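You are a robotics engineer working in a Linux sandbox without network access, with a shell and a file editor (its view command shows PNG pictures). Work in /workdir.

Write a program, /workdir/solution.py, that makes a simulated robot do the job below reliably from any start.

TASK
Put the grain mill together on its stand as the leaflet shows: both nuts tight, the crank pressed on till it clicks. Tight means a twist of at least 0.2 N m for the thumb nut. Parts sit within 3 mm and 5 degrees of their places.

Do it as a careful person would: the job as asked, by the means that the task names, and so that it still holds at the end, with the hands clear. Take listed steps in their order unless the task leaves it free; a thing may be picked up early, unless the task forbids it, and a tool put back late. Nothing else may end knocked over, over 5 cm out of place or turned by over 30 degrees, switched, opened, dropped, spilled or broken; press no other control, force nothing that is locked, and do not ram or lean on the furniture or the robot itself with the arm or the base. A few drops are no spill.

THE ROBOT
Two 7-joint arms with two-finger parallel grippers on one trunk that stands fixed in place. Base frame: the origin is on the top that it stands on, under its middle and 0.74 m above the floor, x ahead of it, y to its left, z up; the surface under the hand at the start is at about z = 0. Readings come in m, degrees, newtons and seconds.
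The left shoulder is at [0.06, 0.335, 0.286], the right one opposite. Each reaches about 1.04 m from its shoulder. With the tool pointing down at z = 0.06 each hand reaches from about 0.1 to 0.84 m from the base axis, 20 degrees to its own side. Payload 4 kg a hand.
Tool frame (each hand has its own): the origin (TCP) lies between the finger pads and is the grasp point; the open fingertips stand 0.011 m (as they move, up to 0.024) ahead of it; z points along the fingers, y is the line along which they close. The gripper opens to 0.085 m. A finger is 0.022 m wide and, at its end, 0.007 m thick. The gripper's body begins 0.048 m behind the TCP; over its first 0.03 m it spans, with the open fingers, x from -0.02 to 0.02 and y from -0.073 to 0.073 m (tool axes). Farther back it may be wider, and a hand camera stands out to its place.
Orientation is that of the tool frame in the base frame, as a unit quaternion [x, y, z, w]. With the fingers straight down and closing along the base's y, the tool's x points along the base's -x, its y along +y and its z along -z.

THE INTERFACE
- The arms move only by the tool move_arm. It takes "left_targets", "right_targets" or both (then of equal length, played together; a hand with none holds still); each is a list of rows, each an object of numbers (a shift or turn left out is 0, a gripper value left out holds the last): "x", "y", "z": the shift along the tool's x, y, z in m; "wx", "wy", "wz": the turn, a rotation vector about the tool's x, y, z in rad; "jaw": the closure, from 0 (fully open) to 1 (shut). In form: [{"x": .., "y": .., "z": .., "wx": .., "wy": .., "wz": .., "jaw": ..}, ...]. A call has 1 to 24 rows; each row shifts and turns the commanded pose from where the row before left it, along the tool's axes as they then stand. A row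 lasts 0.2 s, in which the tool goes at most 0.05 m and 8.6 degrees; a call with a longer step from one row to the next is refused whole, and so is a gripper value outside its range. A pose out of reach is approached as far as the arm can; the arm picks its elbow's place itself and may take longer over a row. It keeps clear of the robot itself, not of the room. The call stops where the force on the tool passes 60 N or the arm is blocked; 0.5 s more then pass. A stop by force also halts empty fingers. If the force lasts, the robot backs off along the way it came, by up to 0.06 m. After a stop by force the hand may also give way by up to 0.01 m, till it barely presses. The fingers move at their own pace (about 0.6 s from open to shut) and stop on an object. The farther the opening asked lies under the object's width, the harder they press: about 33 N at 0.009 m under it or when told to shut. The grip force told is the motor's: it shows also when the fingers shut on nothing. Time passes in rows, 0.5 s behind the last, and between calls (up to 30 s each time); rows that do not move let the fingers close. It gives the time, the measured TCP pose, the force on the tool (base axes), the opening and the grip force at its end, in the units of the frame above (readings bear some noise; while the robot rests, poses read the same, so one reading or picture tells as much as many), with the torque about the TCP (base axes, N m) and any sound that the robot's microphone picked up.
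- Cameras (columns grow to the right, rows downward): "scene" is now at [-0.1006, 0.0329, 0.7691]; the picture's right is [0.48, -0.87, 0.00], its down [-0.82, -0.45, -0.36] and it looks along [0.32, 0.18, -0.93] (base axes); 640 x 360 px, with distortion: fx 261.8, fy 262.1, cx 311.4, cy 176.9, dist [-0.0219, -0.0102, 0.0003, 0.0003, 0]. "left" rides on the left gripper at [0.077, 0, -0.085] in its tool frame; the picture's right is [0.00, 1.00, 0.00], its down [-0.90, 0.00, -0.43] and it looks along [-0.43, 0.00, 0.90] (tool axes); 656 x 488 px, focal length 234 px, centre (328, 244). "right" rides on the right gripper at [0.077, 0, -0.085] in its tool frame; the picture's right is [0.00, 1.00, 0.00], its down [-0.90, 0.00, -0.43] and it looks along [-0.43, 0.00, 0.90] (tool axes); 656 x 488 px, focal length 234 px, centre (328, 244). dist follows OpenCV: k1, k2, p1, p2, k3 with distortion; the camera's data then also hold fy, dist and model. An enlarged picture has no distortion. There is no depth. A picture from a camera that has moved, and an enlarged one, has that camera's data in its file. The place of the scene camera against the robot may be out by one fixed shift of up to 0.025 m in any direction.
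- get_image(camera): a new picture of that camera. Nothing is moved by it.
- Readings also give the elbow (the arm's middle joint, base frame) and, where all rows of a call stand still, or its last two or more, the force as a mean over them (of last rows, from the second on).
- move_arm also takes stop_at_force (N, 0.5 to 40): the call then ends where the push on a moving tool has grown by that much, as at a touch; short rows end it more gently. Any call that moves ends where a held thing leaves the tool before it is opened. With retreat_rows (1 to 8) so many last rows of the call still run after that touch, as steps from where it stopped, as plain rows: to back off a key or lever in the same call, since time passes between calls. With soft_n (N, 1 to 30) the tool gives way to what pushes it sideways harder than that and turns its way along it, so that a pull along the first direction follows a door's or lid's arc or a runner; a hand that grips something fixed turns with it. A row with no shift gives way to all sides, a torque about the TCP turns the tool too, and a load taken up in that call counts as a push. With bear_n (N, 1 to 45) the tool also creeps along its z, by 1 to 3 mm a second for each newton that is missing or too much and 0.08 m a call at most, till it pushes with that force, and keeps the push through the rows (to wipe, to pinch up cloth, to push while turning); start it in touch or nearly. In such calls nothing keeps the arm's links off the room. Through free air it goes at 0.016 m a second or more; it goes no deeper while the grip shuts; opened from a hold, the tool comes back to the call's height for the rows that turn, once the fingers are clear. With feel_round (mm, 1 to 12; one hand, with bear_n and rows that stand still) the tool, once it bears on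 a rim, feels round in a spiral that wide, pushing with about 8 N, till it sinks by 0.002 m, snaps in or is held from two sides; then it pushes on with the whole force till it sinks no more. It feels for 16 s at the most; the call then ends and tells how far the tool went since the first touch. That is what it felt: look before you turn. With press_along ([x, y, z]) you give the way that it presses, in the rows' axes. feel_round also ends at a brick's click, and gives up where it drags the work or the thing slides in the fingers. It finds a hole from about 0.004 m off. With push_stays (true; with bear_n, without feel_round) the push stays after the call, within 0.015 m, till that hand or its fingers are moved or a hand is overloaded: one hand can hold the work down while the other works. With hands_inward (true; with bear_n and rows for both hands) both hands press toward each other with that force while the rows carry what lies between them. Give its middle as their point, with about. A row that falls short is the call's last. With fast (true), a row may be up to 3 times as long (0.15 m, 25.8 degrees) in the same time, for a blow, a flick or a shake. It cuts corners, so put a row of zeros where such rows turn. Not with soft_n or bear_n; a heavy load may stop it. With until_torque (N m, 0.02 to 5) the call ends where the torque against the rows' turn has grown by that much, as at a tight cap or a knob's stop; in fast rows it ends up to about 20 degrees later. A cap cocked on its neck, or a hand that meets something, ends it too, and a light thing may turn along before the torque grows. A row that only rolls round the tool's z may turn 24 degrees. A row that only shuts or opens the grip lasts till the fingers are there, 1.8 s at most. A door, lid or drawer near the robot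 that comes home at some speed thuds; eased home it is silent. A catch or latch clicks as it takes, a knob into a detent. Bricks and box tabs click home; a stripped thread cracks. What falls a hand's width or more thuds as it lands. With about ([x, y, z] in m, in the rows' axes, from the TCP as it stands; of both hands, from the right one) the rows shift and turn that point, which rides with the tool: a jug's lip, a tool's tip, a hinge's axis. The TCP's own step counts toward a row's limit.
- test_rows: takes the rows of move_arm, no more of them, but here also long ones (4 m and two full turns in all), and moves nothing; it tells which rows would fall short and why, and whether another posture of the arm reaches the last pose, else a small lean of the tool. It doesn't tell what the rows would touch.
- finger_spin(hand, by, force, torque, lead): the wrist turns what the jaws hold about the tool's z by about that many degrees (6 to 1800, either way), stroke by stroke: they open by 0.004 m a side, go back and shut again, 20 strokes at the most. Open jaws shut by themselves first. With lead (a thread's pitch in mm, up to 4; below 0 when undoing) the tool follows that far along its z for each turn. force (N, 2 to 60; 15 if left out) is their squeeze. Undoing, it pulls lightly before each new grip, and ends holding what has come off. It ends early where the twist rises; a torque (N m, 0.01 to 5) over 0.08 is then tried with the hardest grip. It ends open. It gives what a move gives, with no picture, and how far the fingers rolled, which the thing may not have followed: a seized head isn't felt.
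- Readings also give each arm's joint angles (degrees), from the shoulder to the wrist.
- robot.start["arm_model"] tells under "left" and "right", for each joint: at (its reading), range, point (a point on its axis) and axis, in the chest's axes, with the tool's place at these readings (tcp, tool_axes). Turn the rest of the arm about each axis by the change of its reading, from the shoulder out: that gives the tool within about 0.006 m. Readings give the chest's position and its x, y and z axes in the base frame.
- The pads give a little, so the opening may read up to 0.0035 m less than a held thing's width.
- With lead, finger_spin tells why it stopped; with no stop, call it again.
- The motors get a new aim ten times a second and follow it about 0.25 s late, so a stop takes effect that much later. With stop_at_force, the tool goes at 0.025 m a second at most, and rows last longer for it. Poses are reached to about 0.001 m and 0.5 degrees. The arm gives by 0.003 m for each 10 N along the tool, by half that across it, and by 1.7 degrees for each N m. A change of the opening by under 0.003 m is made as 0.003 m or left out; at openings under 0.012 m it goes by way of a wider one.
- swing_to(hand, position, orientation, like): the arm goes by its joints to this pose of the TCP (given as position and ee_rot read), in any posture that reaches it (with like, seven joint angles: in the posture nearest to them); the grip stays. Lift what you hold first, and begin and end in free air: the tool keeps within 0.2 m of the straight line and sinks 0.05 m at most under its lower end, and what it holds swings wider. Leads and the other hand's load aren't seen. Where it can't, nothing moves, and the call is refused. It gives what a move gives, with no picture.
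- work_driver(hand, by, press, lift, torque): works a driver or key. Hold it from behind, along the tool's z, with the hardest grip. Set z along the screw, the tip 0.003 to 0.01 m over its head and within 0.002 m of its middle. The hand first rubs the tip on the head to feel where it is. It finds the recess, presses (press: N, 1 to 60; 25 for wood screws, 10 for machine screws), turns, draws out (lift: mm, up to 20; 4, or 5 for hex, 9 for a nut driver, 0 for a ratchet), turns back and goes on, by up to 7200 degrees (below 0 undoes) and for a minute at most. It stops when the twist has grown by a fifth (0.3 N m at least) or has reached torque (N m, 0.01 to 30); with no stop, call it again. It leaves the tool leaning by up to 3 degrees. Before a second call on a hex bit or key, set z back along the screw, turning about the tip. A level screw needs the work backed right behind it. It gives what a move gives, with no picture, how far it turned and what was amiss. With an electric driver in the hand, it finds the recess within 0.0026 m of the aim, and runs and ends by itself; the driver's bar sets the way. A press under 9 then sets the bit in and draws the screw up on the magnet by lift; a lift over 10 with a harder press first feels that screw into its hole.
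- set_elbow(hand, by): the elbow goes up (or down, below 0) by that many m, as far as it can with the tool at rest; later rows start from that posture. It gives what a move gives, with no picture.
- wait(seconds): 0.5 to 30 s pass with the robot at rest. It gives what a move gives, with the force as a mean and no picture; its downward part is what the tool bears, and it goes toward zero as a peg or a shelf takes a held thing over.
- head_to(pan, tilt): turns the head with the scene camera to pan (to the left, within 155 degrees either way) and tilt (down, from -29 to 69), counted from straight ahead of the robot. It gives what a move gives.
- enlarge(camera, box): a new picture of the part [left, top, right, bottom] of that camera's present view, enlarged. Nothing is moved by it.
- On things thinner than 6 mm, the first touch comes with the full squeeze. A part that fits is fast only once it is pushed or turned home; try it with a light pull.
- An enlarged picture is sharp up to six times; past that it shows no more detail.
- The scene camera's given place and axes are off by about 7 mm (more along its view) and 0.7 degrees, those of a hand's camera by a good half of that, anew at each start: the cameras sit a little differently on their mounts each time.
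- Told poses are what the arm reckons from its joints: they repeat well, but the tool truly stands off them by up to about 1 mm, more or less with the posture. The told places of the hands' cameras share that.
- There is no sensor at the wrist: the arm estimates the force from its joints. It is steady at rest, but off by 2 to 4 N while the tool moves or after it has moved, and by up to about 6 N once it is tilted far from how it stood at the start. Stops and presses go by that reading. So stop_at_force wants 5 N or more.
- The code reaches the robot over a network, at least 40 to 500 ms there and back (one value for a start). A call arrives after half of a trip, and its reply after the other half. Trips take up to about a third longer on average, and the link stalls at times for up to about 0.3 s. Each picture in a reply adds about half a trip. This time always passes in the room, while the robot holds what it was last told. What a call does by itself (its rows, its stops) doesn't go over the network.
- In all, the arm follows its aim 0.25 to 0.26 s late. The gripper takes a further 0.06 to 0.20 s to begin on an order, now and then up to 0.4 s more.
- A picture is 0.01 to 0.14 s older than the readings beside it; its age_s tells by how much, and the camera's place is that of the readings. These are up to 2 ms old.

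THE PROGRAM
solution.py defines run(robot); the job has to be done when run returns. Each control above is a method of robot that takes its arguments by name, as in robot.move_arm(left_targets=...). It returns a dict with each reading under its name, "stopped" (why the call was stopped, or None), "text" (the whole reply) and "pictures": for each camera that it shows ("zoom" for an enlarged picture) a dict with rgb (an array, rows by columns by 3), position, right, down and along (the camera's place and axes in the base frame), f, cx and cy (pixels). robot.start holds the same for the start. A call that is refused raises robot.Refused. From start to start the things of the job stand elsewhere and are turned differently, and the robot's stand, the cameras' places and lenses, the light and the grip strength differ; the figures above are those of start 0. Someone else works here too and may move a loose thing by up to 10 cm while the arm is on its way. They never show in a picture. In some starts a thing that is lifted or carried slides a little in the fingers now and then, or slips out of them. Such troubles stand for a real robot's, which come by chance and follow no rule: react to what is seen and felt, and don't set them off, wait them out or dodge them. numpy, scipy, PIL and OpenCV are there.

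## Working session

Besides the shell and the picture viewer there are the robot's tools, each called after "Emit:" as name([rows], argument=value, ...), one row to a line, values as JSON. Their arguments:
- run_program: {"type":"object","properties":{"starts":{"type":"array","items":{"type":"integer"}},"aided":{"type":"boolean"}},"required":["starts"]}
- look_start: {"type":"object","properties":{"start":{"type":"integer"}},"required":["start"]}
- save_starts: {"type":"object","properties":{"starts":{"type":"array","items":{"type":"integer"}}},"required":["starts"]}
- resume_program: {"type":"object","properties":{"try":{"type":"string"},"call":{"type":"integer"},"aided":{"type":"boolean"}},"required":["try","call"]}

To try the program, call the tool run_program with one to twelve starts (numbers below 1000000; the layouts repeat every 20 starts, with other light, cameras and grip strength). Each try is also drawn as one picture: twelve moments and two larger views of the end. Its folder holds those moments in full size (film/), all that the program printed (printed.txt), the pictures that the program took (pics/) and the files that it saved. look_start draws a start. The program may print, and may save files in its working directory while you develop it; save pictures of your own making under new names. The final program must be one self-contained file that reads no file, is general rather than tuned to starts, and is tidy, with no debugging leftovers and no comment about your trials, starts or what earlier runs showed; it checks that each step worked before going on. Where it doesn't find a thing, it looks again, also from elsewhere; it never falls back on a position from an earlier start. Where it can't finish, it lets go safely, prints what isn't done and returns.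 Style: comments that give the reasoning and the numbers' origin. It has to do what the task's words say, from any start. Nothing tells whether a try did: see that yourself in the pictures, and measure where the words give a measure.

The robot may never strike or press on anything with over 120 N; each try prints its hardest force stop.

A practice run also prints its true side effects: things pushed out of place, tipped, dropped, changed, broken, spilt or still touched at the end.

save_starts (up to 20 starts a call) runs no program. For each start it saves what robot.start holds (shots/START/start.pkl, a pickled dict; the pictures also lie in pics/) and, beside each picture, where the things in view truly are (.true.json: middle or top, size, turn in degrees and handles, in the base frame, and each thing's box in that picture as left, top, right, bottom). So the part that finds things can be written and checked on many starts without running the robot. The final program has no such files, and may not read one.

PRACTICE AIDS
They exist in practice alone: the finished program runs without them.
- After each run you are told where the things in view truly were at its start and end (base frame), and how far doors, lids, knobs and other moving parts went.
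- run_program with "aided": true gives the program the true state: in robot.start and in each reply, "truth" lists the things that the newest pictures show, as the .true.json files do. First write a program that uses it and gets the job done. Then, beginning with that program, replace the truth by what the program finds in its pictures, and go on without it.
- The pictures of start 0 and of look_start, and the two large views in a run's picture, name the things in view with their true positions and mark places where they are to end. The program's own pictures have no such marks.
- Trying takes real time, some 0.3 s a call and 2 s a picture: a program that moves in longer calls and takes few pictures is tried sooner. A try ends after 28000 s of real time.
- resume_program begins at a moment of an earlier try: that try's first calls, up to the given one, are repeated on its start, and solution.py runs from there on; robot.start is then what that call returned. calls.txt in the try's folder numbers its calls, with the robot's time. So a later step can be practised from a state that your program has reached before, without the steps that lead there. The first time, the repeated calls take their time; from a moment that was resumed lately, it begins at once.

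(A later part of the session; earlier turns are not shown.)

View /tmp/m.png

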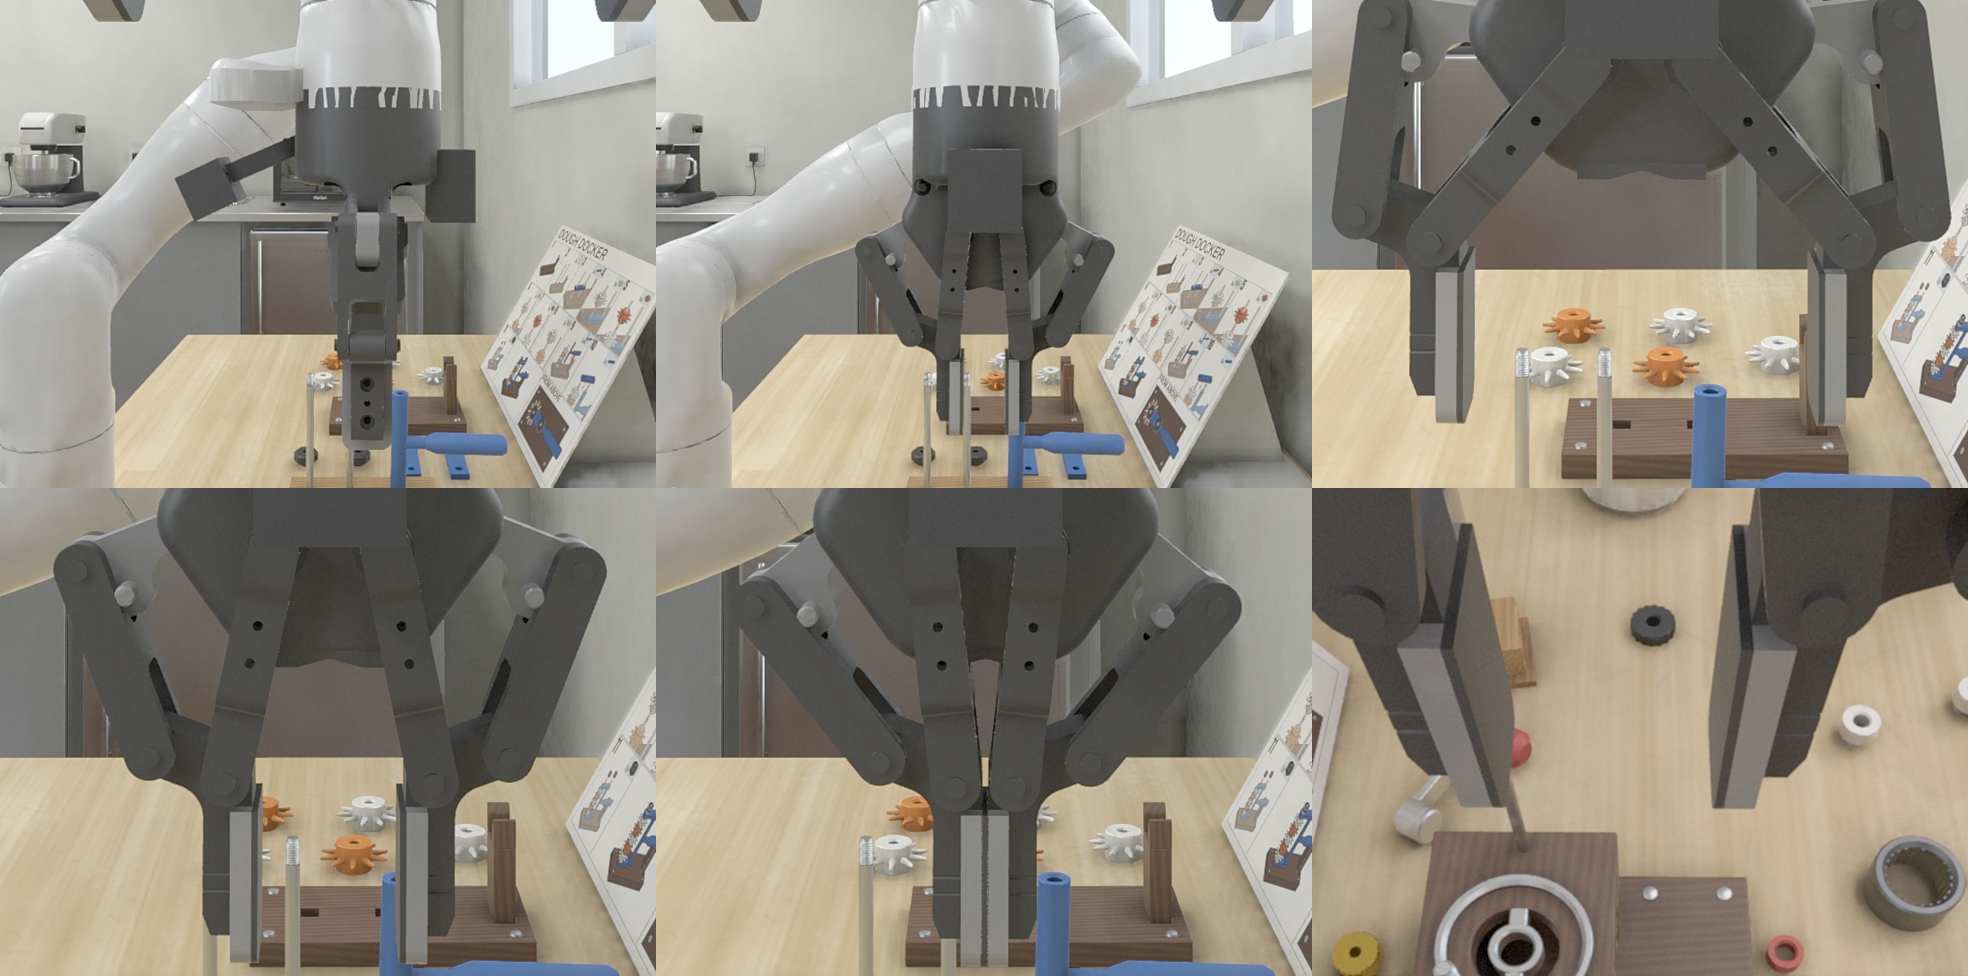

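View /tmp/m2.png

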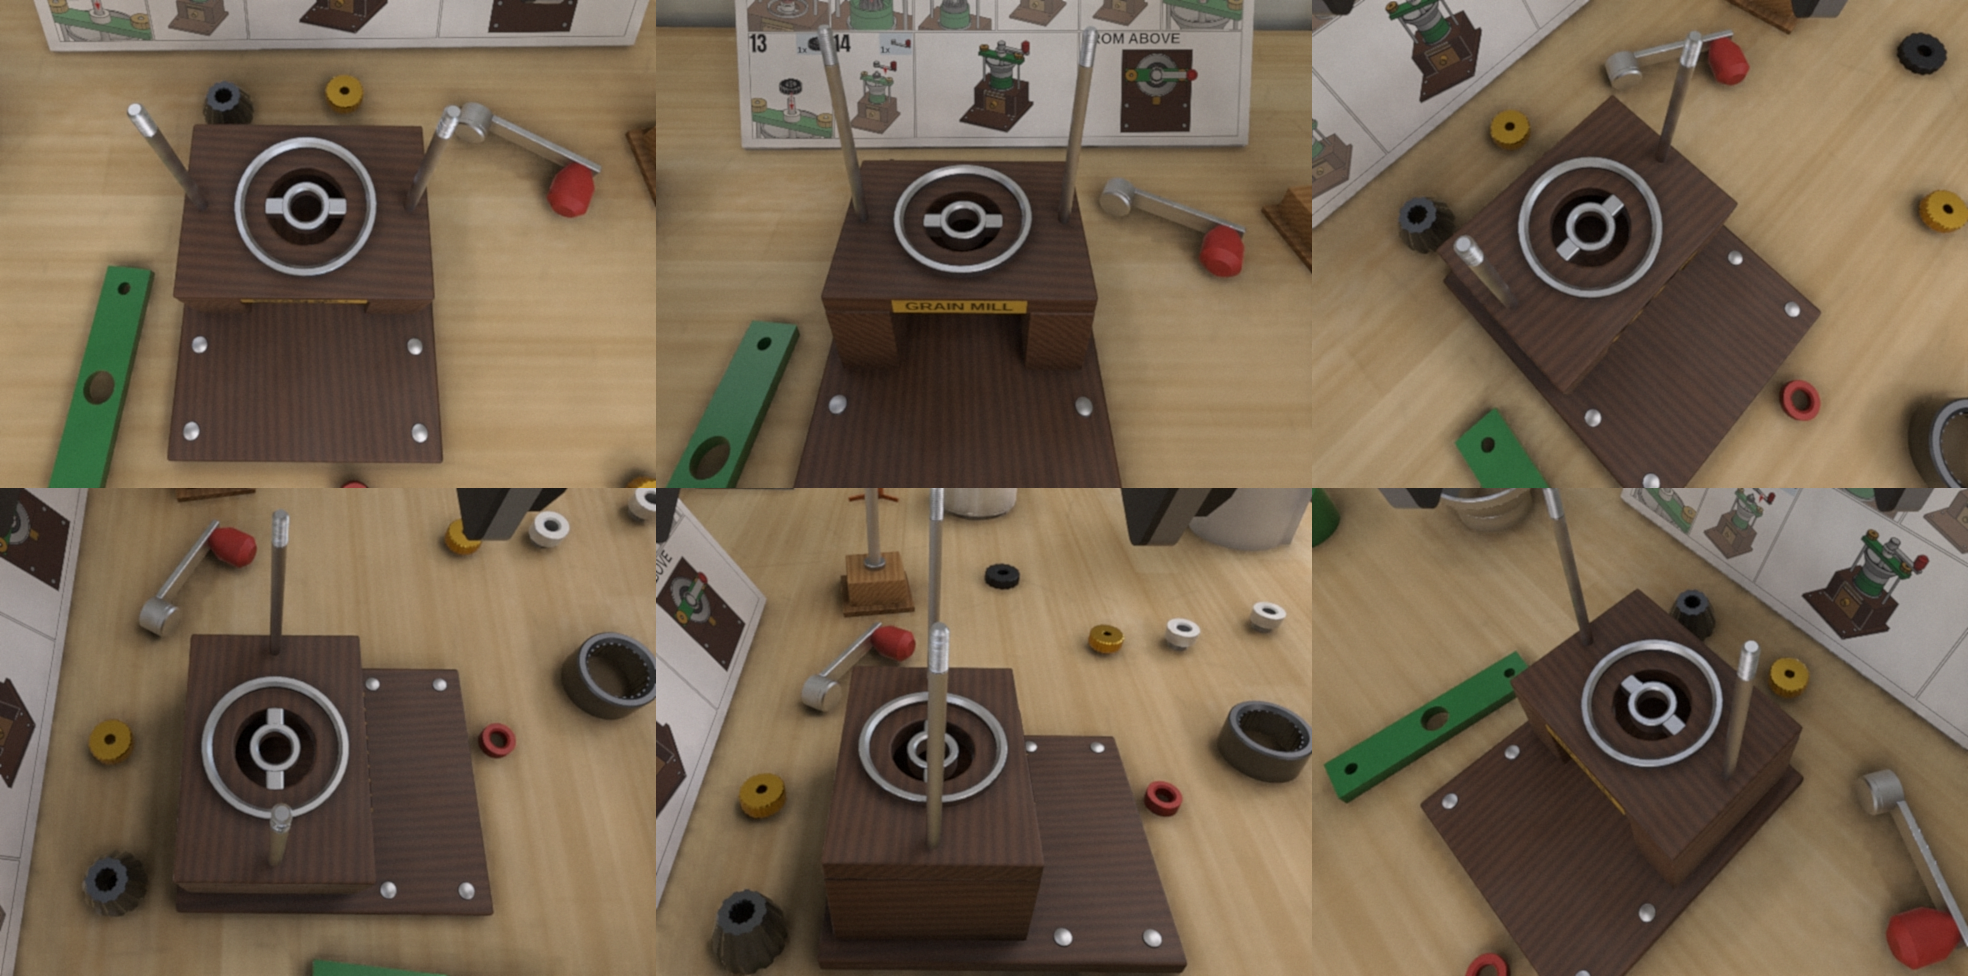

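```bash
cd /workdir; cat > /tmp/a.py <<'EOF'
import pickle,numpy as np,cv2
np.set_printoptions(precision=4,suppress=True,linewidth=200)
log=pickle.load(open('runs/004_start0/log.pkl','rb'))
st=[e['pic'] for e in log if e['tag']=='stand']
def ray(p,u,v):
    u=656-u;v=488-v
    d=p['along']+p['right']*(u-p['cx'])/p['f']+p['down']*(v-p['cy'])/p['f']
    return p['position'],d/np.linalg.norm(d)
def tri(*obs):
    A=np.zeros((3,3));b=np.zeros(3)
    for p,u,v in obs:
        o,d=ray(p,u,v);M=np.eye(3)-np.outer(d,d);A+=M;b+=M@o
    return np.linalg.solve(A,b)
a,b,c,d,e,f=[st[i] for i in (0,1,2,3,4,10)]
P={'seat':tri((a,306,206),(b,307,218),(c,279,227),(d,276,259),(f,340,215)),
'deck bl':tri((a,193,126),(b,206,161),(d,174,389),(e,166,374)),
'deck br':tri((a,422,127),(b,408,162),(d,192,148),(e,192,180),(c,301,96)),
'deck fr':tri((a,434,300),(b,441,297),(d,359,148),(e,358,181),(c,424,204)),
'deck fl':tri((a,174,298),(b,166,296),(d,375,395),(e,387,380),(c,256,391)),
'scr1 l':tri((a,199,344),(b,181,404),(d,388,402),(e,407,449)),
'scr1 r':tri((a,415,346),(b,428,406),(d,372,196),(c,423,257)),
'scr2 l':tri((a,191,431),(d,466,402),(e,496,450),(f,137,313)),
'scr2 r':tri((a,419,433),(d,439,197),(e,441,259),(c,480,309)),
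'plate fl':tri((a,168,459),(d,492,421),(e,530,475),(f,109,316)),
'post l':tri((a,134,108),(b,168,30),(d,281,323),(e,283,140),(c,152,243)),
'post r':tri((a,453,111),(b,434,32),(d,281,27),(f,439,159),(c,382,37)),
}
for k,v in P.items(): print(k,v,v-P['seat']*[1,1,0])
hs=[e for e in log if e['tag']=='hand']
def onplane(e,u,v,y):
    o,d=ray(e['pic'],u,v);return o+d*(y-o[1])/d[1]
for n,u,v,y in [('blk lo',475,222,0.083),('blk hi',475,151,0.083),('base lo',437,180,0.1),('base l',296,180,0.1),('cam a',175,180,0.08),('cam b',195,221,0.08),('cam c',235,200,0.08),('cam d',219,157,0.08),('arm',295,140,0.1),('vis',211,105,0.08),('vis2',211,65,0.08),('tip',390,448,0.051),('knuckle',402,350,0.05),('kn2',407,225,0.05)]:
    print(n,onplane(hs[0],u,v,y)-[0.3307,0.1,0.2996])
print()
for i,pts in [(3,[('pad tip in',1469-1312,423),('pad tip out',1436-1312,423),('fing out',1410-1312,375),('fing out tip',1419-1312,396),('pad top',1436-1312,272),('link low',1332-1312,216),('link hi',1357-1312,10),('palm',1642-1312,178)])]:
  pass
for i,pts in [(4,[('pad tip in',1469-1312,423),('pad tip out',1436-1312,423),('fing out',1410-1312,375),('fing out tip',1419-1312,396),('pad top',1436-1312,272),('link low',1332-1312,216),('link hi',1357-1312,10),('palm',1642-1312,178)]),
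   (6,[('pad tip in',258,963-488),('fing out',202,915-488),('pad top',231,812-488),('link low',130,770-488),('link hi',54,565-488)]),
   (7,[('pad tip in',985-656,966-488),('fing out',935-656,920-488),('link low',865-656,775-488),('link hi',732-656,605-488)])]:
    for n,u,v in pts: print(hs[i]['w'],n,onplane(hs[i],u,v,0.088)-[0.33,0.1,0.2997])
EOF
python3 /tmp/a.py
```

```text
seat [0.3825 0.0543 0.0729] [0.     0.     0.0729]
deck bl [0.429  0.1158 0.0746] [0.0465 0.0615 0.0746]
deck br [ 0.4304 -0.0086  0.0717] [ 0.0479 -0.0629  0.0717]
deck fr [ 0.3386 -0.0089  0.072 ] [-0.0439 -0.0632  0.072 ]
deck fl [0.339  0.1161 0.0723] [-0.0435  0.0617  0.0723]
scr1 l [0.321  0.1153 0.0095] [-0.0616  0.061   0.0095]
scr1 r [ 0.3206 -0.0084  0.0038] [-0.062  -0.0627  0.0038]
scr2 l [0.2772 0.1147 0.0103] [-0.1053  0.0604  0.0103]
scr2 r [ 0.279  -0.0069  0.0103] [-0.1035 -0.0612  0.0103]
plate fl [0.2643 0.1251 0.0091] [-0.1183  0.0708  0.0091]
post l [0.3847 0.1068 0.1864] [0.0021 0.0525 0.1864]
post r [0.3831 0.0008 0.1843] [ 0.0005 -0.0535  0.1843]
blk lo [ 0.0515 -0.017   0.0843]
blk hi [ 0.0515 -0.017   0.1187]
base lo [ 0.0349 -0.      0.1035]
base l [-0.0372 -0.      0.1036]
cam a [-0.0931 -0.02    0.105 ]
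cam b [-0.0834 -0.02    0.0854]
cam c [-0.0643 -0.02    0.0954]
cam d [-0.072 -0.02   0.116]
arm [-0.0377 -0.      0.1241]
vis [-0.0758 -0.02    0.141 ]
vis2 [-0.0759 -0.02    0.1603]
tip [ 0.009  -0.049  -0.0091]
knuckle [ 0.0142 -0.05    0.0335]
kn2 [ 0.0164 -0.05    0.0875]

0.0851 pad tip in [-0.0406 -0.012  -0.0082]
0.0851 pad tip out [-0.0484 -0.012  -0.0082]
0.0851 fing out [-0.0545 -0.012   0.0032]
0.0851 fing out tip [-0.0524 -0.012  -0.0018]
0.0851 pad top [-0.0484 -0.012   0.0274]
0.0851 link low [-0.073  -0.012   0.0407]
0.0851 link hi [-0.0671 -0.012   0.0893]
0.0851 palm [ 0.0003 -0.012   0.0495]
0.0851 pad tip in [-0.0168 -0.012  -0.0205]
0.0851 fing out [-0.03   -0.012  -0.0091]
0.0851 pad top [-0.0231 -0.012   0.0151]
0.0851 link low [-0.047  -0.012   0.0251]
0.0851 link hi [-0.065  -0.012   0.0735]
0.0851 pad tip in [-0.     -0.012  -0.0212]
0.0851 fing out [-0.0118 -0.012  -0.0103]
0.0851 link low [-0.0283 -0.012   0.0238]
0.0851 link hi [-0.0598 -0.012   0.064 ]
```

```bash
mkdir -p /workdir/src; cd /workdir; cat > src/10_geom.py <<'EOF'
import itertools

import cv2
import numpy as np
from scipy import ndimage
from scipy.spatial.transform import Rotation

MM = 0.001
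UP = np.array([0.0, 0.0, 1.0])


# ----------------------------------------------------------------------------------------------
# Poses: 4 x 4 matrices, lengths in m, angles in degrees unless a name says otherwise
# ----------------------------------------------------------------------------------------------

def pose(rot=None, pos=(0.0, 0.0, 0.0)):
    T = np.eye(4)
    if rot is not None:
        T[:3, :3] = rot
    T[:3, 3] = pos
    return T


def shift(x=0.0, y=0.0, z=0.0):
    return pose(None, (x, y, z))


def exp_rot(rad):
    return cv2.Rodrigues(np.asarray(rad, float))[0]


def log_rot(rot):
    return Rotation.from_matrix(rot).as_rotvec()


def turn(axis, degrees):
    return pose(exp_rot(np.eye(3)["xyz".index(axis)] * np.radians(degrees)))


def twist(v):
    """The pose for a shift v[:3] and a rotation vector v[3:]."""
    return pose(exp_rot(v[3:]), v[:3])


def inv(T):
    return pose(T[:3, :3].T, -T[:3, :3].T @ T[:3, 3])


def apply(T, points):
    return np.asarray(points, float) @ T[:3, :3].T + T[:3, 3]


def unit(v):
    return v / np.maximum(np.linalg.norm(v, axis=-1, keepdims=True), 1e-12)


def wrap(degrees, period=360.0):
    return (degrees + period / 2) % period - period / 2


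def heading(v):
    return np.degrees(np.arctan2(v[1], v[0]))


def lean(T):
    """The angle of a pose's z from the vertical."""
    return np.degrees(np.arccos(np.clip(T[2, 2], -1, 1)))


def apart(A, B):
    """Distance and angle between two poses."""
    return np.linalg.norm(A[:3, 3] - B[:3, 3]), np.degrees(np.linalg.norm(log_rot(A[:3, :3].T @ B[:3, :3])))


EOF
cat > src/20_solids.py <<'EOF'
# ----------------------------------------------------------------------------------------------
# Solids: they give the edges that a camera sees and tell what a ray hits. Sizes are given in mm.
# ----------------------------------------------------------------------------------------------

class Lathe:
    """A body of revolution about its z, from a closed (radius, height) profile."""

    def __init__(self, profile, paint, at=(0, 0, 0), rims=None, walls=True, seen=True):
        self.profile = np.array(profile, float) * MM
        self.paint, self.seen, self.walls = paint, seen, walls
        self.T = pose(None, np.array(at, float) * MM)
        self.rims = [i for i in range(len(profile)) if profile[i][0] > 0] if rims is None else rims
        self.sides = list(zip(self.profile, np.roll(self.profile, -1, axis=0)))

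    def edges(self, eye, step):
        points, ways = [np.zeros((0, 3))], [np.zeros((0, 3))]
        for r, z in self.profile[self.rims]:
            a = np.linspace(0, 2 * np.pi, max(12, int(2 * np.pi * r / step)), endpoint=False)
            points.append(np.column_stack([r * np.cos(a), r * np.sin(a), np.full(len(a), z)]))
            ways.append(np.column_stack([-np.sin(a), np.cos(a), np.zeros(len(a))]))
        # The outline of a wall lies where the line of sight grazes it. Profiles run outward along
        # the underside, so the outer walls are those that rise.
        for (r0, z0), (r1, z1) in self.sides if self.walls else ():
            if z1 - z0 < 2 * MM:
                continue
            graze = (r0 + (r1 - r0) / (z1 - z0) * (eye[2] - z0)) / max(np.hypot(eye[0], eye[1]), 1e-9)
            if abs(graze) < 1:
                for a in np.arctan2(eye[1], eye[0]) + np.array([-1, 1]) * np.arccos(graze):
                    p, w = line_samples([r0 * np.cos(a), r0 * np.sin(a), z0], [r1 * np.cos(a), r1 * np.sin(a), z1], step)
                    points.append(p)
                    ways.append(w)
        return np.vstack(points), np.vstack(ways)

    def hit(self, start, way, near):
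        """How far each ray goes to the surface (inf if it misses); hits nearer than `near` don't count."""
        best = np.full(len(way), np.inf)
        a0 = way[:, 0] ** 2 + way[:, 1] ** 2
        b0 = start[:, 0] * way[:, 0] + start[:, 1] * way[:, 1]
        c0 = start[:, 0] ** 2 + start[:, 1] ** 2
        with np.errstate(divide="ignore", invalid="ignore"):
            for (r0, z0), (r1, z1) in self.sides:
                if abs(z1 - z0) < 1e-6:
                    t = (z0 - start[:, 2]) / way[:, 2]
                    rr = c0 + t * (2 * b0 + t * a0)
                    best = np.where((t > near) & (rr > min(r0, r1) ** 2) & (rr < max(r0, r1) ** 2) & (t < best), t, best)
                elif max(r0, r1) > 0:
                    slope = (r1 - r0) / (z1 - z0)
                    r, dr = r0 + slope * (start[:, 2] - z0), slope * way[:, 2]
                    a, b, c = a0 - dr * dr, b0 - r * dr, c0 - r * r
                    root = np.sqrt(b * b - a * c)
                    for t in ((-b - root) / a, (-b + root) / a):
                        z = start[:, 2] + t * way[:, 2]
                        best = np.where((t > near) & (z > min(z0, z1)) & (z < max(z0, z1)) & (t < best), t, best)
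        return best

    def hull(self):
        a = np.linspace(0, 2 * np.pi, 16, endpoint=False)
        return np.vstack([np.column_stack([r * np.cos(a), r * np.sin(a), np.full(16, z)]) for r, z in self.profile])


class Block:
    """A box between two corners; `rims` picks the edges that show, by a test of their middle in mm."""

    def __init__(self, low, high, paint, rims=None, seen=True):
        self.low, self.high = np.minimum(low, high) * MM, np.maximum(low, high) * MM
        self.paint, self.seen, self.T = paint, seen, np.eye(4)
        corners = self.hull()
        self.lines = [(a, b) for a, b in itertools.combinations(corners, 2)
                      if np.count_nonzero(a != b) == 1 and (rims is None or rims(*((a + b) / 2 / MM)))]

    def edges(self, eye, step):
        found = [line_samples(a, b, step) for a, b in self.lines] + [(np.zeros((0, 3)),) * 2]
        return np.vstack([f[0] for f in found]), np.vstack([f[1] for f in found])

    def hit(self, start, way, near):
        with np.errstate(divide="ignore", invalid="ignore"):
            t0, t1 = (self.low - start) / way, (self.high - start) / way
        enter, leave = np.nanmax(np.minimum(t0, t1), axis=1), np.nanmin(np.maximum(t0, t1), axis=1)
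        return np.where(leave > np.maximum(enter, near), np.maximum(enter, near), np.inf)

    def hull(self):
        return np.array(list(itertools.product(*zip(self.low, self.high))))


def line_samples(a, b, step):
    a, b = np.asarray(a, float), np.asarray(b, float)
    n = max(1, int(np.linalg.norm(b - a) / step))
    return a + (b - a) * ((np.arange(n) + 0.5) / n)[:, None], np.tile(unit(b - a), (n, 1))


class Shape:
    """A rigid thing made of solids."""

    def __init__(self, *solids):
        self.solids = solids
        self.hull = np.vstack([apply(s.T, s.hull()) for s in solids])
        self.middle = (self.hull.min(0) + self.hull.max(0)) / 2
        self.size = self.hull.max(0) - self.hull.min(0)

    def edges(self, eye, step):
        found = [(s, *s.edges(eye - s.T[:3, 3], step)) for s in self.solids if s.seen]
        return np.vstack([p + s.T[:3, 3] for s, p, _ in found]), np.vstack([w for _, _, w in found])

    def hits(self, start, way, near=0.0):
        """One row for each solid: how far each ray goes to it."""
        start = np.broadcast_to(start, way.shape)
        return np.array([s.hit(start - s.T[:3, 3], way, near) for s in self.solids])


def in_sight(points, eye, things):
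    """Which points see the eye past the (shape, pose) things."""
    way = unit(eye - points)
    far = np.linalg.norm(eye - points, axis=1)
    clear = np.ones(len(points), bool)
    for shape, T in things:
        back = inv(T)
        # A ray that starts on an outline grazes its own surface, so the first 0.7 mm are free.
        clear &= shape.hits(apply(back, points), way @ back[:3, :3].T, 0.7 * MM).min(0) > far
    return clear


EOF
cat > src/30_view.py <<'EOF'
# ----------------------------------------------------------------------------------------------
# Pictures, and fitting a shape's edges to them
# ----------------------------------------------------------------------------------------------

class View:
    """A picture without distortion, with its camera's pose T (x right, y down, z along the view)."""

    def __init__(self, picture, mount=None):
        self.rgb = np.ascontiguousarray(picture["rgb"])
        axes = np.column_stack([picture["right"], picture["down"], picture["along"]])
        self.told = pose(Rotation.from_matrix(axes).as_matrix(), picture["position"])
        self.T = self.told if mount is None else self.told @ mount
        self.f = float(picture["f"])
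        self.centre = np.array([picture["cx"], picture["cy"]], float) - PIXEL_CENTRE
        self.size = np.array(self.rgb.shape[1::-1])
        self.covers = []
        # On a log scale an edge is as strong in the shade as in the light; the offset keeps the
        # grain of the darkest parts from growing with it.
        self.tone = cv2.GaussianBlur(np.log(self.rgb.astype(np.float32) + 25), (0, 0), 0.8)

    @property
    def eye(self):
        return self.T[:3, 3]

    def pixels(self, in_camera):
        return self.centre + self.f * in_camera[..., :2] / np.maximum(in_camera[..., 2:], 1e-3)

    def project(self, points):
        return self.pixels(apply(inv(self.T), points))

    def rays(self, pixels):
        xy = (np.asarray(pixels, float) - self.centre) / self.f
        return unit(np.concatenate([xy, np.ones(xy.shape[:-1] + (1,))], axis=-1) @ self.T[:3, :3].T)

    def on_level(self, pixels, z):
        way = self.rays(pixels)
        return self.eye + way * (z - self.eye[2]) / way[..., 2:]

    def scale(self, point):
        """Pixels per m at a point."""
        return self.f / max(apply(inv(self.T), point)[2], 0.02)

    def holds(self, pixels, margin=0):
        return np.all((pixels >= margin) & (pixels <= self.size - 1 - margin), axis=-1)

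    def sample(self, pixels, image=None):
        xy = np.asarray(pixels, np.float32)
        flat = xy.reshape(-1, xy.shape[-2], 2)
        out = cv2.remap(self.tone if image is None else image, flat, None, cv2.INTER_LINEAR, borderMode=cv2.BORDER_REPLICATE)
        return out.reshape(xy.shape[:-1] + (-1,))


PIXEL_CENTRE = 0.5


class Trace:
    """The edges of a shape that show in a view, and the picture's edges across each of them."""

    def __init__(self, view, shape, T, reach, others=(), spacing=7.0):
        self.view = view
        step = spacing / view.scale(apply(T, shape.middle))
        local, ways = shape.edges(apply(inv(T), view.eye), step)
        points = apply(T, local)
        at = view.project(points)
        own = in_sight(points, view.eye, [(shape, T)])
        keep = own & view.holds(at, 3) & (apply(inv(view.T), points)[:, 2] > 0.02)
        keep[keep] = in_sight(points[keep], view.eye, list(others) + view.covers)
        self.keep, self.share = keep, keep.sum() / max(own.sum(), 1)
        self.local, self.at = local[keep], at[keep]
        along = unit(view.project(apply(T, self.local + 0.1 * MM * ways[keep])) - self.at)
        self.normal = np.column_stack([-along[:, 1], along[:, 0]])
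        self.offsets = np.arange(-np.ceil(reach) - 1, np.ceil(reach) + 1.1)
        self.strength = np.zeros((len(self.at), len(self.offsets)))
        if len(self.at):
            # Three lines side by side average the grain away.
            across = self.at[:, None] + self.offsets[None, :, None] * self.normal[:, None]
            half = 0.5 * self.normal[:, None]
            slope = sum(view.sample(across + k * along[:, None] + half) - view.sample(across + k * along[:, None] - half)
                        for k in (-1.5, 0, 1.5)) / 3
            self.strength = np.sqrt((slope ** 2).mean(axis=2))

    def match(self):
        """For each sample the nearest clear edge: its offset in pixels and a weight from 0 to 1."""
        s = self.strength
        if not len(s):
            return np.zeros(0), np.zeros(0)
        left, mid, right = s[:, :-2], s[:, 1:-1], s[:, 2:]
        offsets = self.offsets[1:-1]
        merit = np.where((mid >= left) & (mid > right), clarity(mid), 0) * np.exp(-(offsets / offsets[-1]) ** 2)
        rows, best = np.arange(len(s)), merit.argmax(axis=1)
        a, b, c = left[rows, best], mid[rows, best], right[rows, best]
        fine = np.clip(0.5 * (a - c) / np.minimum(a - 2 * b + c, -1e-9), -0.5, 0.5)
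        return offsets[best] + fine, np.where(merit[rows, best] > 0, clarity(b), 0)


def clarity(strength):
    """0 for wood grain and noise (under about 0.015 a pixel on the log scale), 1 for a clear edge."""
    return strength ** 2 / (strength ** 2 + 0.035 ** 2)


EOF
cat > dev/dv.py <<'EOF'
import glob, json, pickle, sys, os, time
ROOT='/workdir/'
def load_src(upto='99'):
    return ''.join(open(f).read() for f in sorted(glob.glob(ROOT+'src/*.py')) if os.path.basename(f)[:2]<=upto)
exec(compile(load_src(os.environ.get('UPTO','89')),'src','exec'))
np.set_printoptions(precision=4,suppress=True,linewidth=200)
from PIL import Image
def loadpic(path):
    d=json.load(open(path[:-4]+'.json'))
    for k in ('position','right','down','along'): d[k]=np.array(d[k])
    d['rgb']=np.array(Image.open(path).convert('RGB'))
    return d
def overlay(view, things, k=2, gamma=0.7, crop=None):
    im=cv2.resize((255*(view.rgb/255.)**gamma).astype(np.uint8),None,fx=k,fy=k,interpolation=cv2.INTER_CUBIC)
    pts=[]
    for shape,T in things:
        tr=Trace(view,shape,T,2,others=[t for t in things if t[0] is not shape or t[1] is not T],spacing=5)
        o,w=tr.match()
        for p,oo,ww in zip(tr.at,o,w):
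            col=(0,255,0) if abs(oo)<1 and ww>0.3 else (255,0,255)
            cv2.circle(im,tuple(np.round(((p+.5)*k-.5)*4).astype(int)),4,col,-1,cv2.LINE_AA,2)
        pts.append(tr.at)
    if crop:
        p=np.vstack(pts)*k
        if len(p):
            lo=np.maximum(p.min(0)-20,0).astype(int);hi=(p.max(0)+20).astype(int)
            im=im[lo[1]:hi[1],lo[0]:hi[0]]
    return im
def grid(ims,cols,out='/tmp/m.png',cell=None,rot=True,labels=None):
    if cell:
        ims=[cv2.resize(i,None,fx=min(cell[0]/i.shape[1],cell[1]/i.shape[0]),fy=min(cell[0]/i.shape[1],cell[1]/i.shape[0]),interpolation=cv2.INTER_AREA) for i in ims]
    h=max(i.shape[0] for i in ims);w=max(i.shape[1] for i in ims)
    W=np.zeros((h*((len(ims)+cols-1)//cols),w*cols,3),np.uint8)
    for n,i in enumerate(ims):
        i=np.ascontiguousarray(i[::-1,::-1] if rot else i)
        if labels: cv2.putText(i,str(labels[n]),(3,13),0,0.45,(255,255,0),1,cv2.LINE_AA)
        W[n//cols*h:n//cols*h+i.shape[0],n%cols*w:n%cols*w+i.shape[1]]=i
    cv2.imwrite(out,W[...,::-1])

def fit_dims(make, dims, views, Ts, free, cam_prior=(0.001,0.004), reaches=(8,5,3,2,2), obj_free=None, others=(), verbose=True):
    """free dims + per-view object pose correction (in the camera frame)."""
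    dims=dict(dims); corr=[np.zeros(6) for _ in views]
    Ts=[T.copy() for T in Ts]; T0=[T.copy() for T in Ts]
    for reach in reaches:
        sh=make(**dims); data=[]
        for v,T in zip(views,Ts):
            tr=Trace(v,sh,T,reach,others,spacing=5); o,w=tr.match()
            step=5/v.scale(apply(T,sh.middle)); eye=apply(inv(T),v.eye)
            base=sh.edges(eye,step)[0]; D=[]
            for k in free:
                for eps in (1e-5,-1e-5):
                    d2=dict(dims); d2[k]+=eps
                    p=make(**d2).edges(eye,step)[0]
                    if len(p)==len(base): break
                D.append(((p-base)/eps)[tr.keep])
            data.append((tr,o,w,np.array(D).reshape(len(free),-1,3)))
        nf=len(free); x=np.zeros(nf+6*len(views))
        for it in range(6):
            H=np.zeros((len(x),len(x)));g=np.zeros(len(x)); allr=[]
            for i,(v,T,(tr,o,w,D)) in enumerate(zip(views,Ts,data)):
                def res(y):
                    loc=tr.local+np.tensordot(y[:nf],D,1)
                    return ((v.project(apply(T@twist(y[nf:]),loc))-tr.at)*tr.normal).sum(1)-o
                idx=np.r_[np.arange(nf),nf+6*i+np.arange(6)]
                y=x[idx]; r=res(y)
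                J=np.column_stack([(res(y+1e-6*e)-r)/1e-6 for e in np.eye(len(y))])
                c=max(reach/3,0.6); ww=w/(1+(r/c)**2)**2/ (0.5**2*6)
                H[np.ix_(idx,idx)]+=J.T@(J*ww[:,None]); g[idx]+=J.T@(ww*r)
                cur=inv(T0[i])@T@twist(y[nf:]); e=np.r_[cur[:3,3],log_rot(cur[:3,:3])]
                pw=1/np.repeat(cam_prior,3)**2 if len(cam_prior)==2 else 1/np.array(cam_prior)**2
                H[idx[nf:],idx[nf:]]+=pw; g[idx[nf:]]+=pw*e
                allr.append(r[w>0.4])
            H[np.arange(nf),np.arange(nf)]+=1/2.0**2; g[:nf]+=x[:nf]/2.0**2
            x-=np.linalg.solve(H,g)
        for k,d in zip(free,x[:nf]): dims[k]+=d
        Ts=[T@twist(x[nf+6*i:nf+6*i+6]) for i,T in enumerate(Ts)]
    sd=np.sqrt(np.diag(np.linalg.inv(H)))[:nf]
    if verbose:
        print(', '.join(f'{k}={dims[k]:.2f}(±{s:.2f})' for k,s in zip(free,sd)))
        print('med res',[round(float(np.median(abs(r))),2) for r in allr])
    return dims,Ts
EOF
cat > dev/m_stand.py <<'EOF'
exec(open('/workdir/dev/dv.py').read())
def stand(deck=68,dx0=-46,dx1=46,dy=62,pz=8,px0=-118,px1=50,py=70,ro=34.5,ri=30.5,rc=32,rz=73,rz2=71.5,ho=12,hi=8.5,hc=10,hz=68,hz2=66.5,posty=52,postr=3.5,postz=170,thr=3,top=185,s1=-62,s2=-104,sy=61,sr=4,sz=9.5,slot=31,lz=56,laby=32,well=20):
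    S=[Block((dx0,-dy,lz),(dx1,dy,deck),'w',rims=lambda x,y,z:z>deck-1 or (x<dx0+1 and abs(y)>dy-1)),
       Block((dx0,slot,pz),(dx1,dy,lz),'w',rims=lambda x,y,z: x<dx0+1 and pz+1<z<lz-1),
       Block((dx0,-slot,pz),(dx1,-dy,lz),'w',rims=lambda x,y,z: x<dx0+1 and pz+1<z<lz-1),
       Block((px0,-py,0),(px1,py,pz),'w'),
       Lathe([(ri,deck),(ro,deck),(ro,rz),(rc,rz),(ri,rz2)],'s',walls=False),
       Lathe([(hi,hz-8),(ho,hz-8),(ho,hz+.01),(hc,hz+.01),(hi,hz2)],'s',rims=[2,3],walls=False)]
    for y in (-1,1):
        S.append(Lathe([(0,deck),(postr,deck),(postr,postz),(thr,postz),(thr,top),(0,top)],'s',at=(0,y*posty,0),rims=[4]))
        for x in (s1,s2): S.append(Lathe([(0,pz),(sr,pz),(sr,sz),(0,sz)],'s',at=(x,y*sy,0),rims=[2],walls=False))
    return Shape(*S)
if __name__=='__main__':
    import inspect
    dims={k:float(p.default) for k,p in inspect.signature(stand).parameters.items()}
    log=pickle.load(open('runs/004_start0/log.pkl','rb'))
    st=[View(e['pic']) for e in log if e['tag']=='stand']; se=[View(e['pic']) for e in log if e['tag']=='seat']
    T=shift(0.3825,0.0543,0)@turn('z',0)
    d,Ts=fit_dims(stand,dims,st[:5]+st[10:],[T]*6,[],cam_prior=(0.004,0.02),reaches=(12,8,5,3))
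    for t in Ts: print(t[:3,3],np.degrees(log_rot(t[:3,:3])))
    grid([overlay(v,[(stand(),t)],k=2,crop=True) for v,t in zip(st[:5]+st[10:],Ts)],3,cell=(660,700))
EOF
python3 dev/m_stand.py
```

```text
Traceback (most recent call last):
  File "/workdir/dev/m_stand.py", line 19, in <module>
    d,Ts=fit_dims(stand,dims,st[:5]+st[10:],[T]*6,[],cam_prior=(0.004,0.02),reaches=(12,8,5,3))
         ~~~~~~~~^^^^^^^^^^^^^^^^^^^^^^^^^^^^^^^^^^^^^^^^^^^^^^^^^^^^^^^^^^^^^^^^^^^^^^^^^^^^^^
  File "<string>", line 56, in fit_dims
ValueError: cannot reshape array of size 0 into shape (0,newaxis,3)
```

View /tmp/m.png

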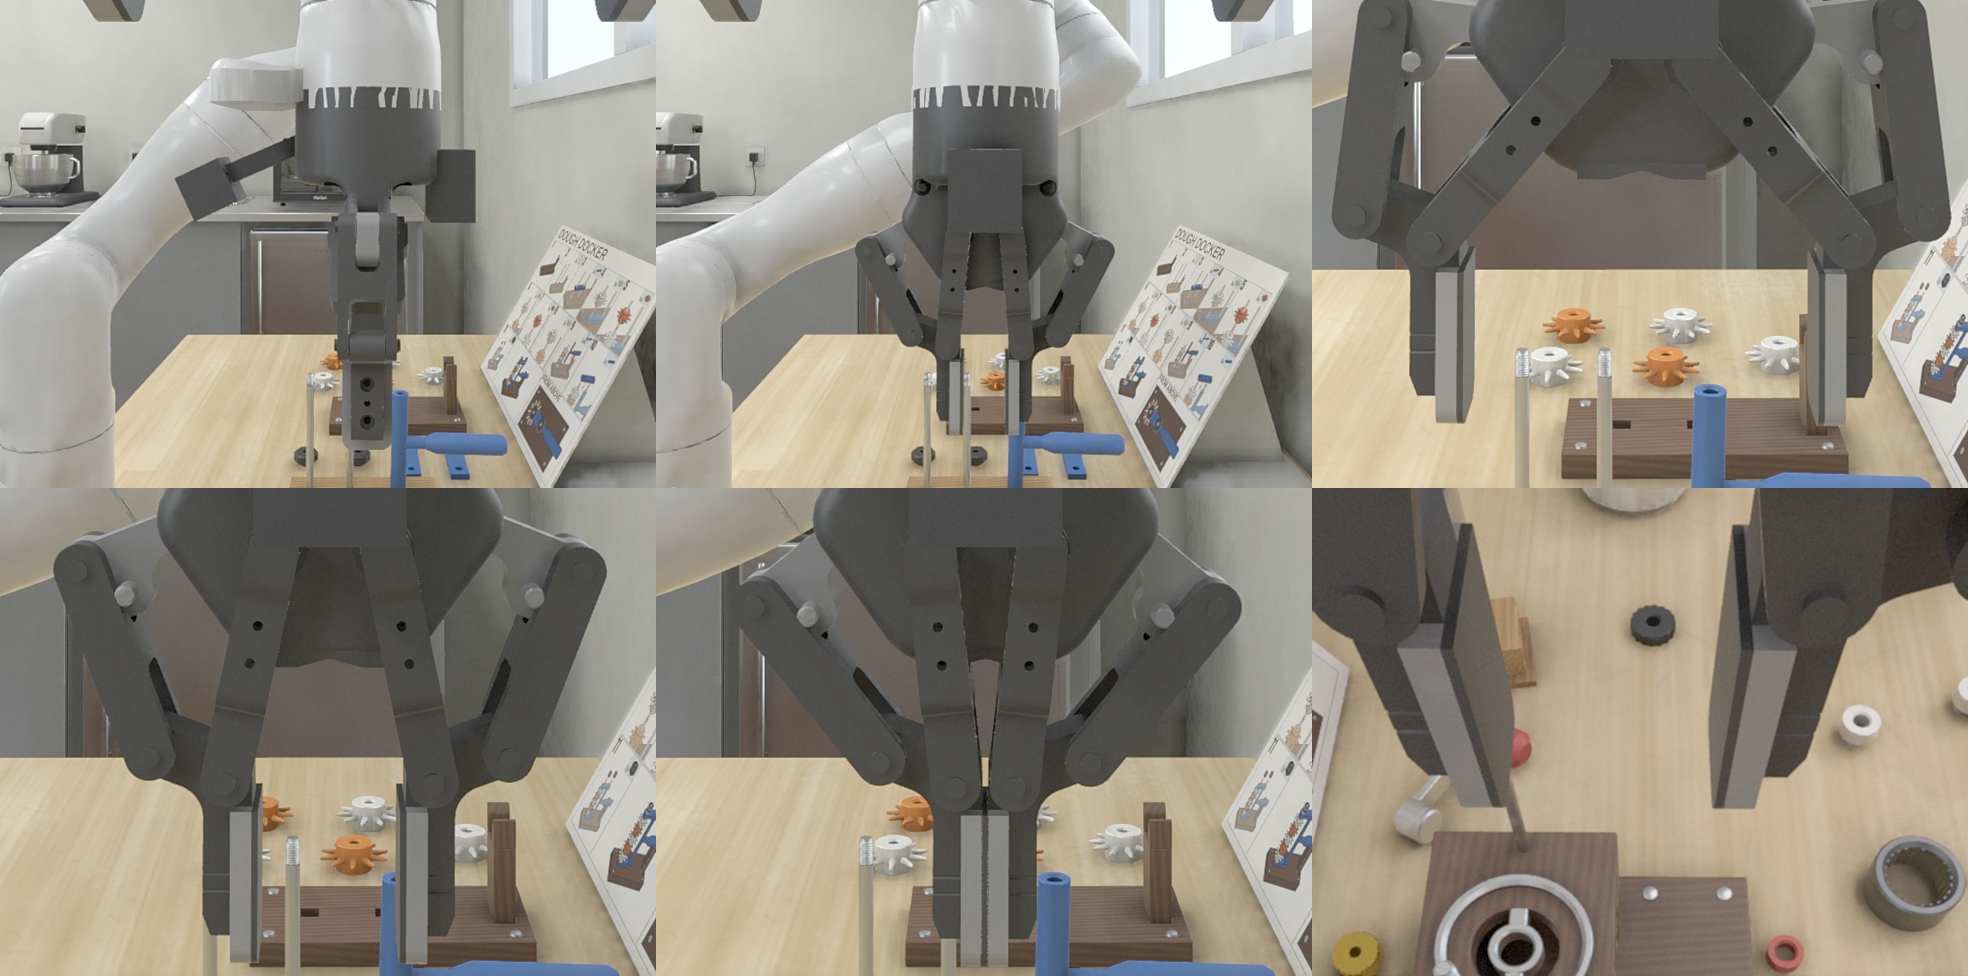

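```bash
cd /workdir; sed -i 's/np.array(D).reshape(len(free),-1,3)/np.array(D).reshape(len(free),len(o),3)/' dev/dv.py
python3 - <<'EOF'
s=open('dev/m_stand.py').read()
i=s.index("    d,Ts=fit_dims")
s=s[:i]+'''    P='runs/003_start0/pics/'
    ex=[View(loadpic(P+f'{n}_zoom.png')) for n in ('016','017','019','028')]
    V=st+ex
    d,Ts=fit_dims(stand,dims,V,[T]*len(V),[],cam_prior=(0.004,0.02),reaches=(12,8,5,3))
    free=[k for k in dims if k not in('posty','laby','well','hi','hz2')]
    d,Ts=fit_dims(stand,dims,V,Ts,free,cam_prior=(0.004,0.02),reaches=(5,4,3,2,2))
    V=V+se; Ts=Ts+Ts[:len(se)]
    d,Ts=fit_dims(stand,d,V,Ts,free,cam_prior=(0.004,0.02),reaches=(5,3,3,2,2))
    for t in Ts[:15]: print(t[:3,3],np.degrees(log_rot(t[:3,:3])))
    grid([overlay(V[i],[(stand(**d),Ts[i])],k=2,crop=True) for i in (1,3,11,12,13,15)],3,cell=(600,500))
'''
open('dev/m_stand.py','w').write(s)
EOF
rm /tmp/m.png; time python3 dev/m_stand.py
```

```text
med res [0.88, 0.96, 1.0, 0.82, 0.99, 0.95, 0.93, 0.89, 0.75, 0.86, 0.96, 1.16, 1.15, 1.03, 1.08]
deck=68.27(±0.23), dx0=-44.57(±0.05), dx1=44.72(±0.06), dy=61.65(±0.05), pz=9.73(±0.19), px0=-116.50(±0.12), px1=50.68(±0.14), py=70.16(±0.07), ro=34.99(±0.03), ri=30.46(±0.04), rc=32.00(±0.03), rz=74.32(±0.23), rz2=71.63(±0.24), ho=12.38(±0.05), hc=8.88(±0.08), hz=68.99(±0.24), postr=2.92(±0.02), postz=171.03(±2.00), thr=2.91(±0.05), top=184.84(±0.30), s1=-61.79(±0.11), s2=-103.04(±0.13), sy=58.78(±0.08), sr=4.04(±0.04), sz=11.29(±0.25), slot=32.06(±0.05), lz=56.23(±2.00)
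med res [0.24, 0.19, 0.33, 0.82, 0.58, 0.55, 0.49, 0.38, 0.73, 0.22, 0.45, 0.8, 0.64, 0.64, 0.67]
deck=68.68(±0.21), dx0=-44.46(±0.03), dx1=44.89(±0.03), dy=61.78(±0.03), pz=9.54(±0.18), px0=-116.53(±0.10), px1=50.61(±0.07), py=70.46(±0.05), ro=34.86(±0.01), ri=30.42(±0.01), rc=32.22(±0.01), rz=74.82(±0.21), rz2=72.89(±0.21), ho=12.08(±0.01), hc=9.27(±0.02), hz=69.75(±0.21), postr=2.99(±0.01), postz=171.63(±2.00), thr=3.03(±0.02), top=184.68(±0.27), s1=-61.64(±0.08), s2=-103.00(±0.11), sy=59.03(±0.07), sr=4.05(±0.04), sz=11.23(±0.22), slot=32.19(±0.04), lz=55.88(±2.00)
med res [0.3, 0.31, 0.31, 0.89, 0.62, 0.51, 0.55, 0.34, 0.83, 0.3, 0.48, 0.76, 0.83, 0.64, 0.66, 0.16, 0.28, 0.22, 0.41, 0.82, 1.01, 0.93, 0.8, 0.47, 0.14, 0.2]
[0.3785 0.0552 0.0118] [-0.058   0.2569 -0.3267]
[0.3769 0.0554 0.0089] [ 0.1923 -0.1912 -0.1854]
[0.3842 0.0563 0.0113] [ 0.4553 -0.1387 -0.3267]
[0.3877 0.0542 0.0144] [-1.9129 -2.4591 -0.2525]
[0.3873 0.057  0.0101] [-2.3881 -2.0011  0.5501]
[0.3839 0.052  0.0008] [-0.6052 -1.2488  0.0549]
[0.3845 0.0525 0.0017] [-0.6389 -1.3374  0.0795]
[ 0.3821  0.0509 -0.0042] [-0.0997 -0.614  -0.0878]
[0.3881 0.0541 0.016 ] [-1.4596 -2.7674  0.0917]
[0.3794 0.0556 0.011 ] [ 0.0608  0.1564 -0.4245]
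[0.3753 0.0504 0.0116] [-0.5975  0.1642 -0.1807]
[0.3746 0.0532 0.0034] [-0.3085  0.8163 -0.1569]
[0.3784 0.0536 0.0008] [ 0.0087  0.1304 -0.2148]
[0.3774 0.054  0.0006] [ 0.2272  0.6771 -0.0505]
[0.3796 0.0547 0.0043] [-0.39   -0.1167 -0.2974]
real	0m18.370s
user	0m24.255s
sys	0m0.226s
```

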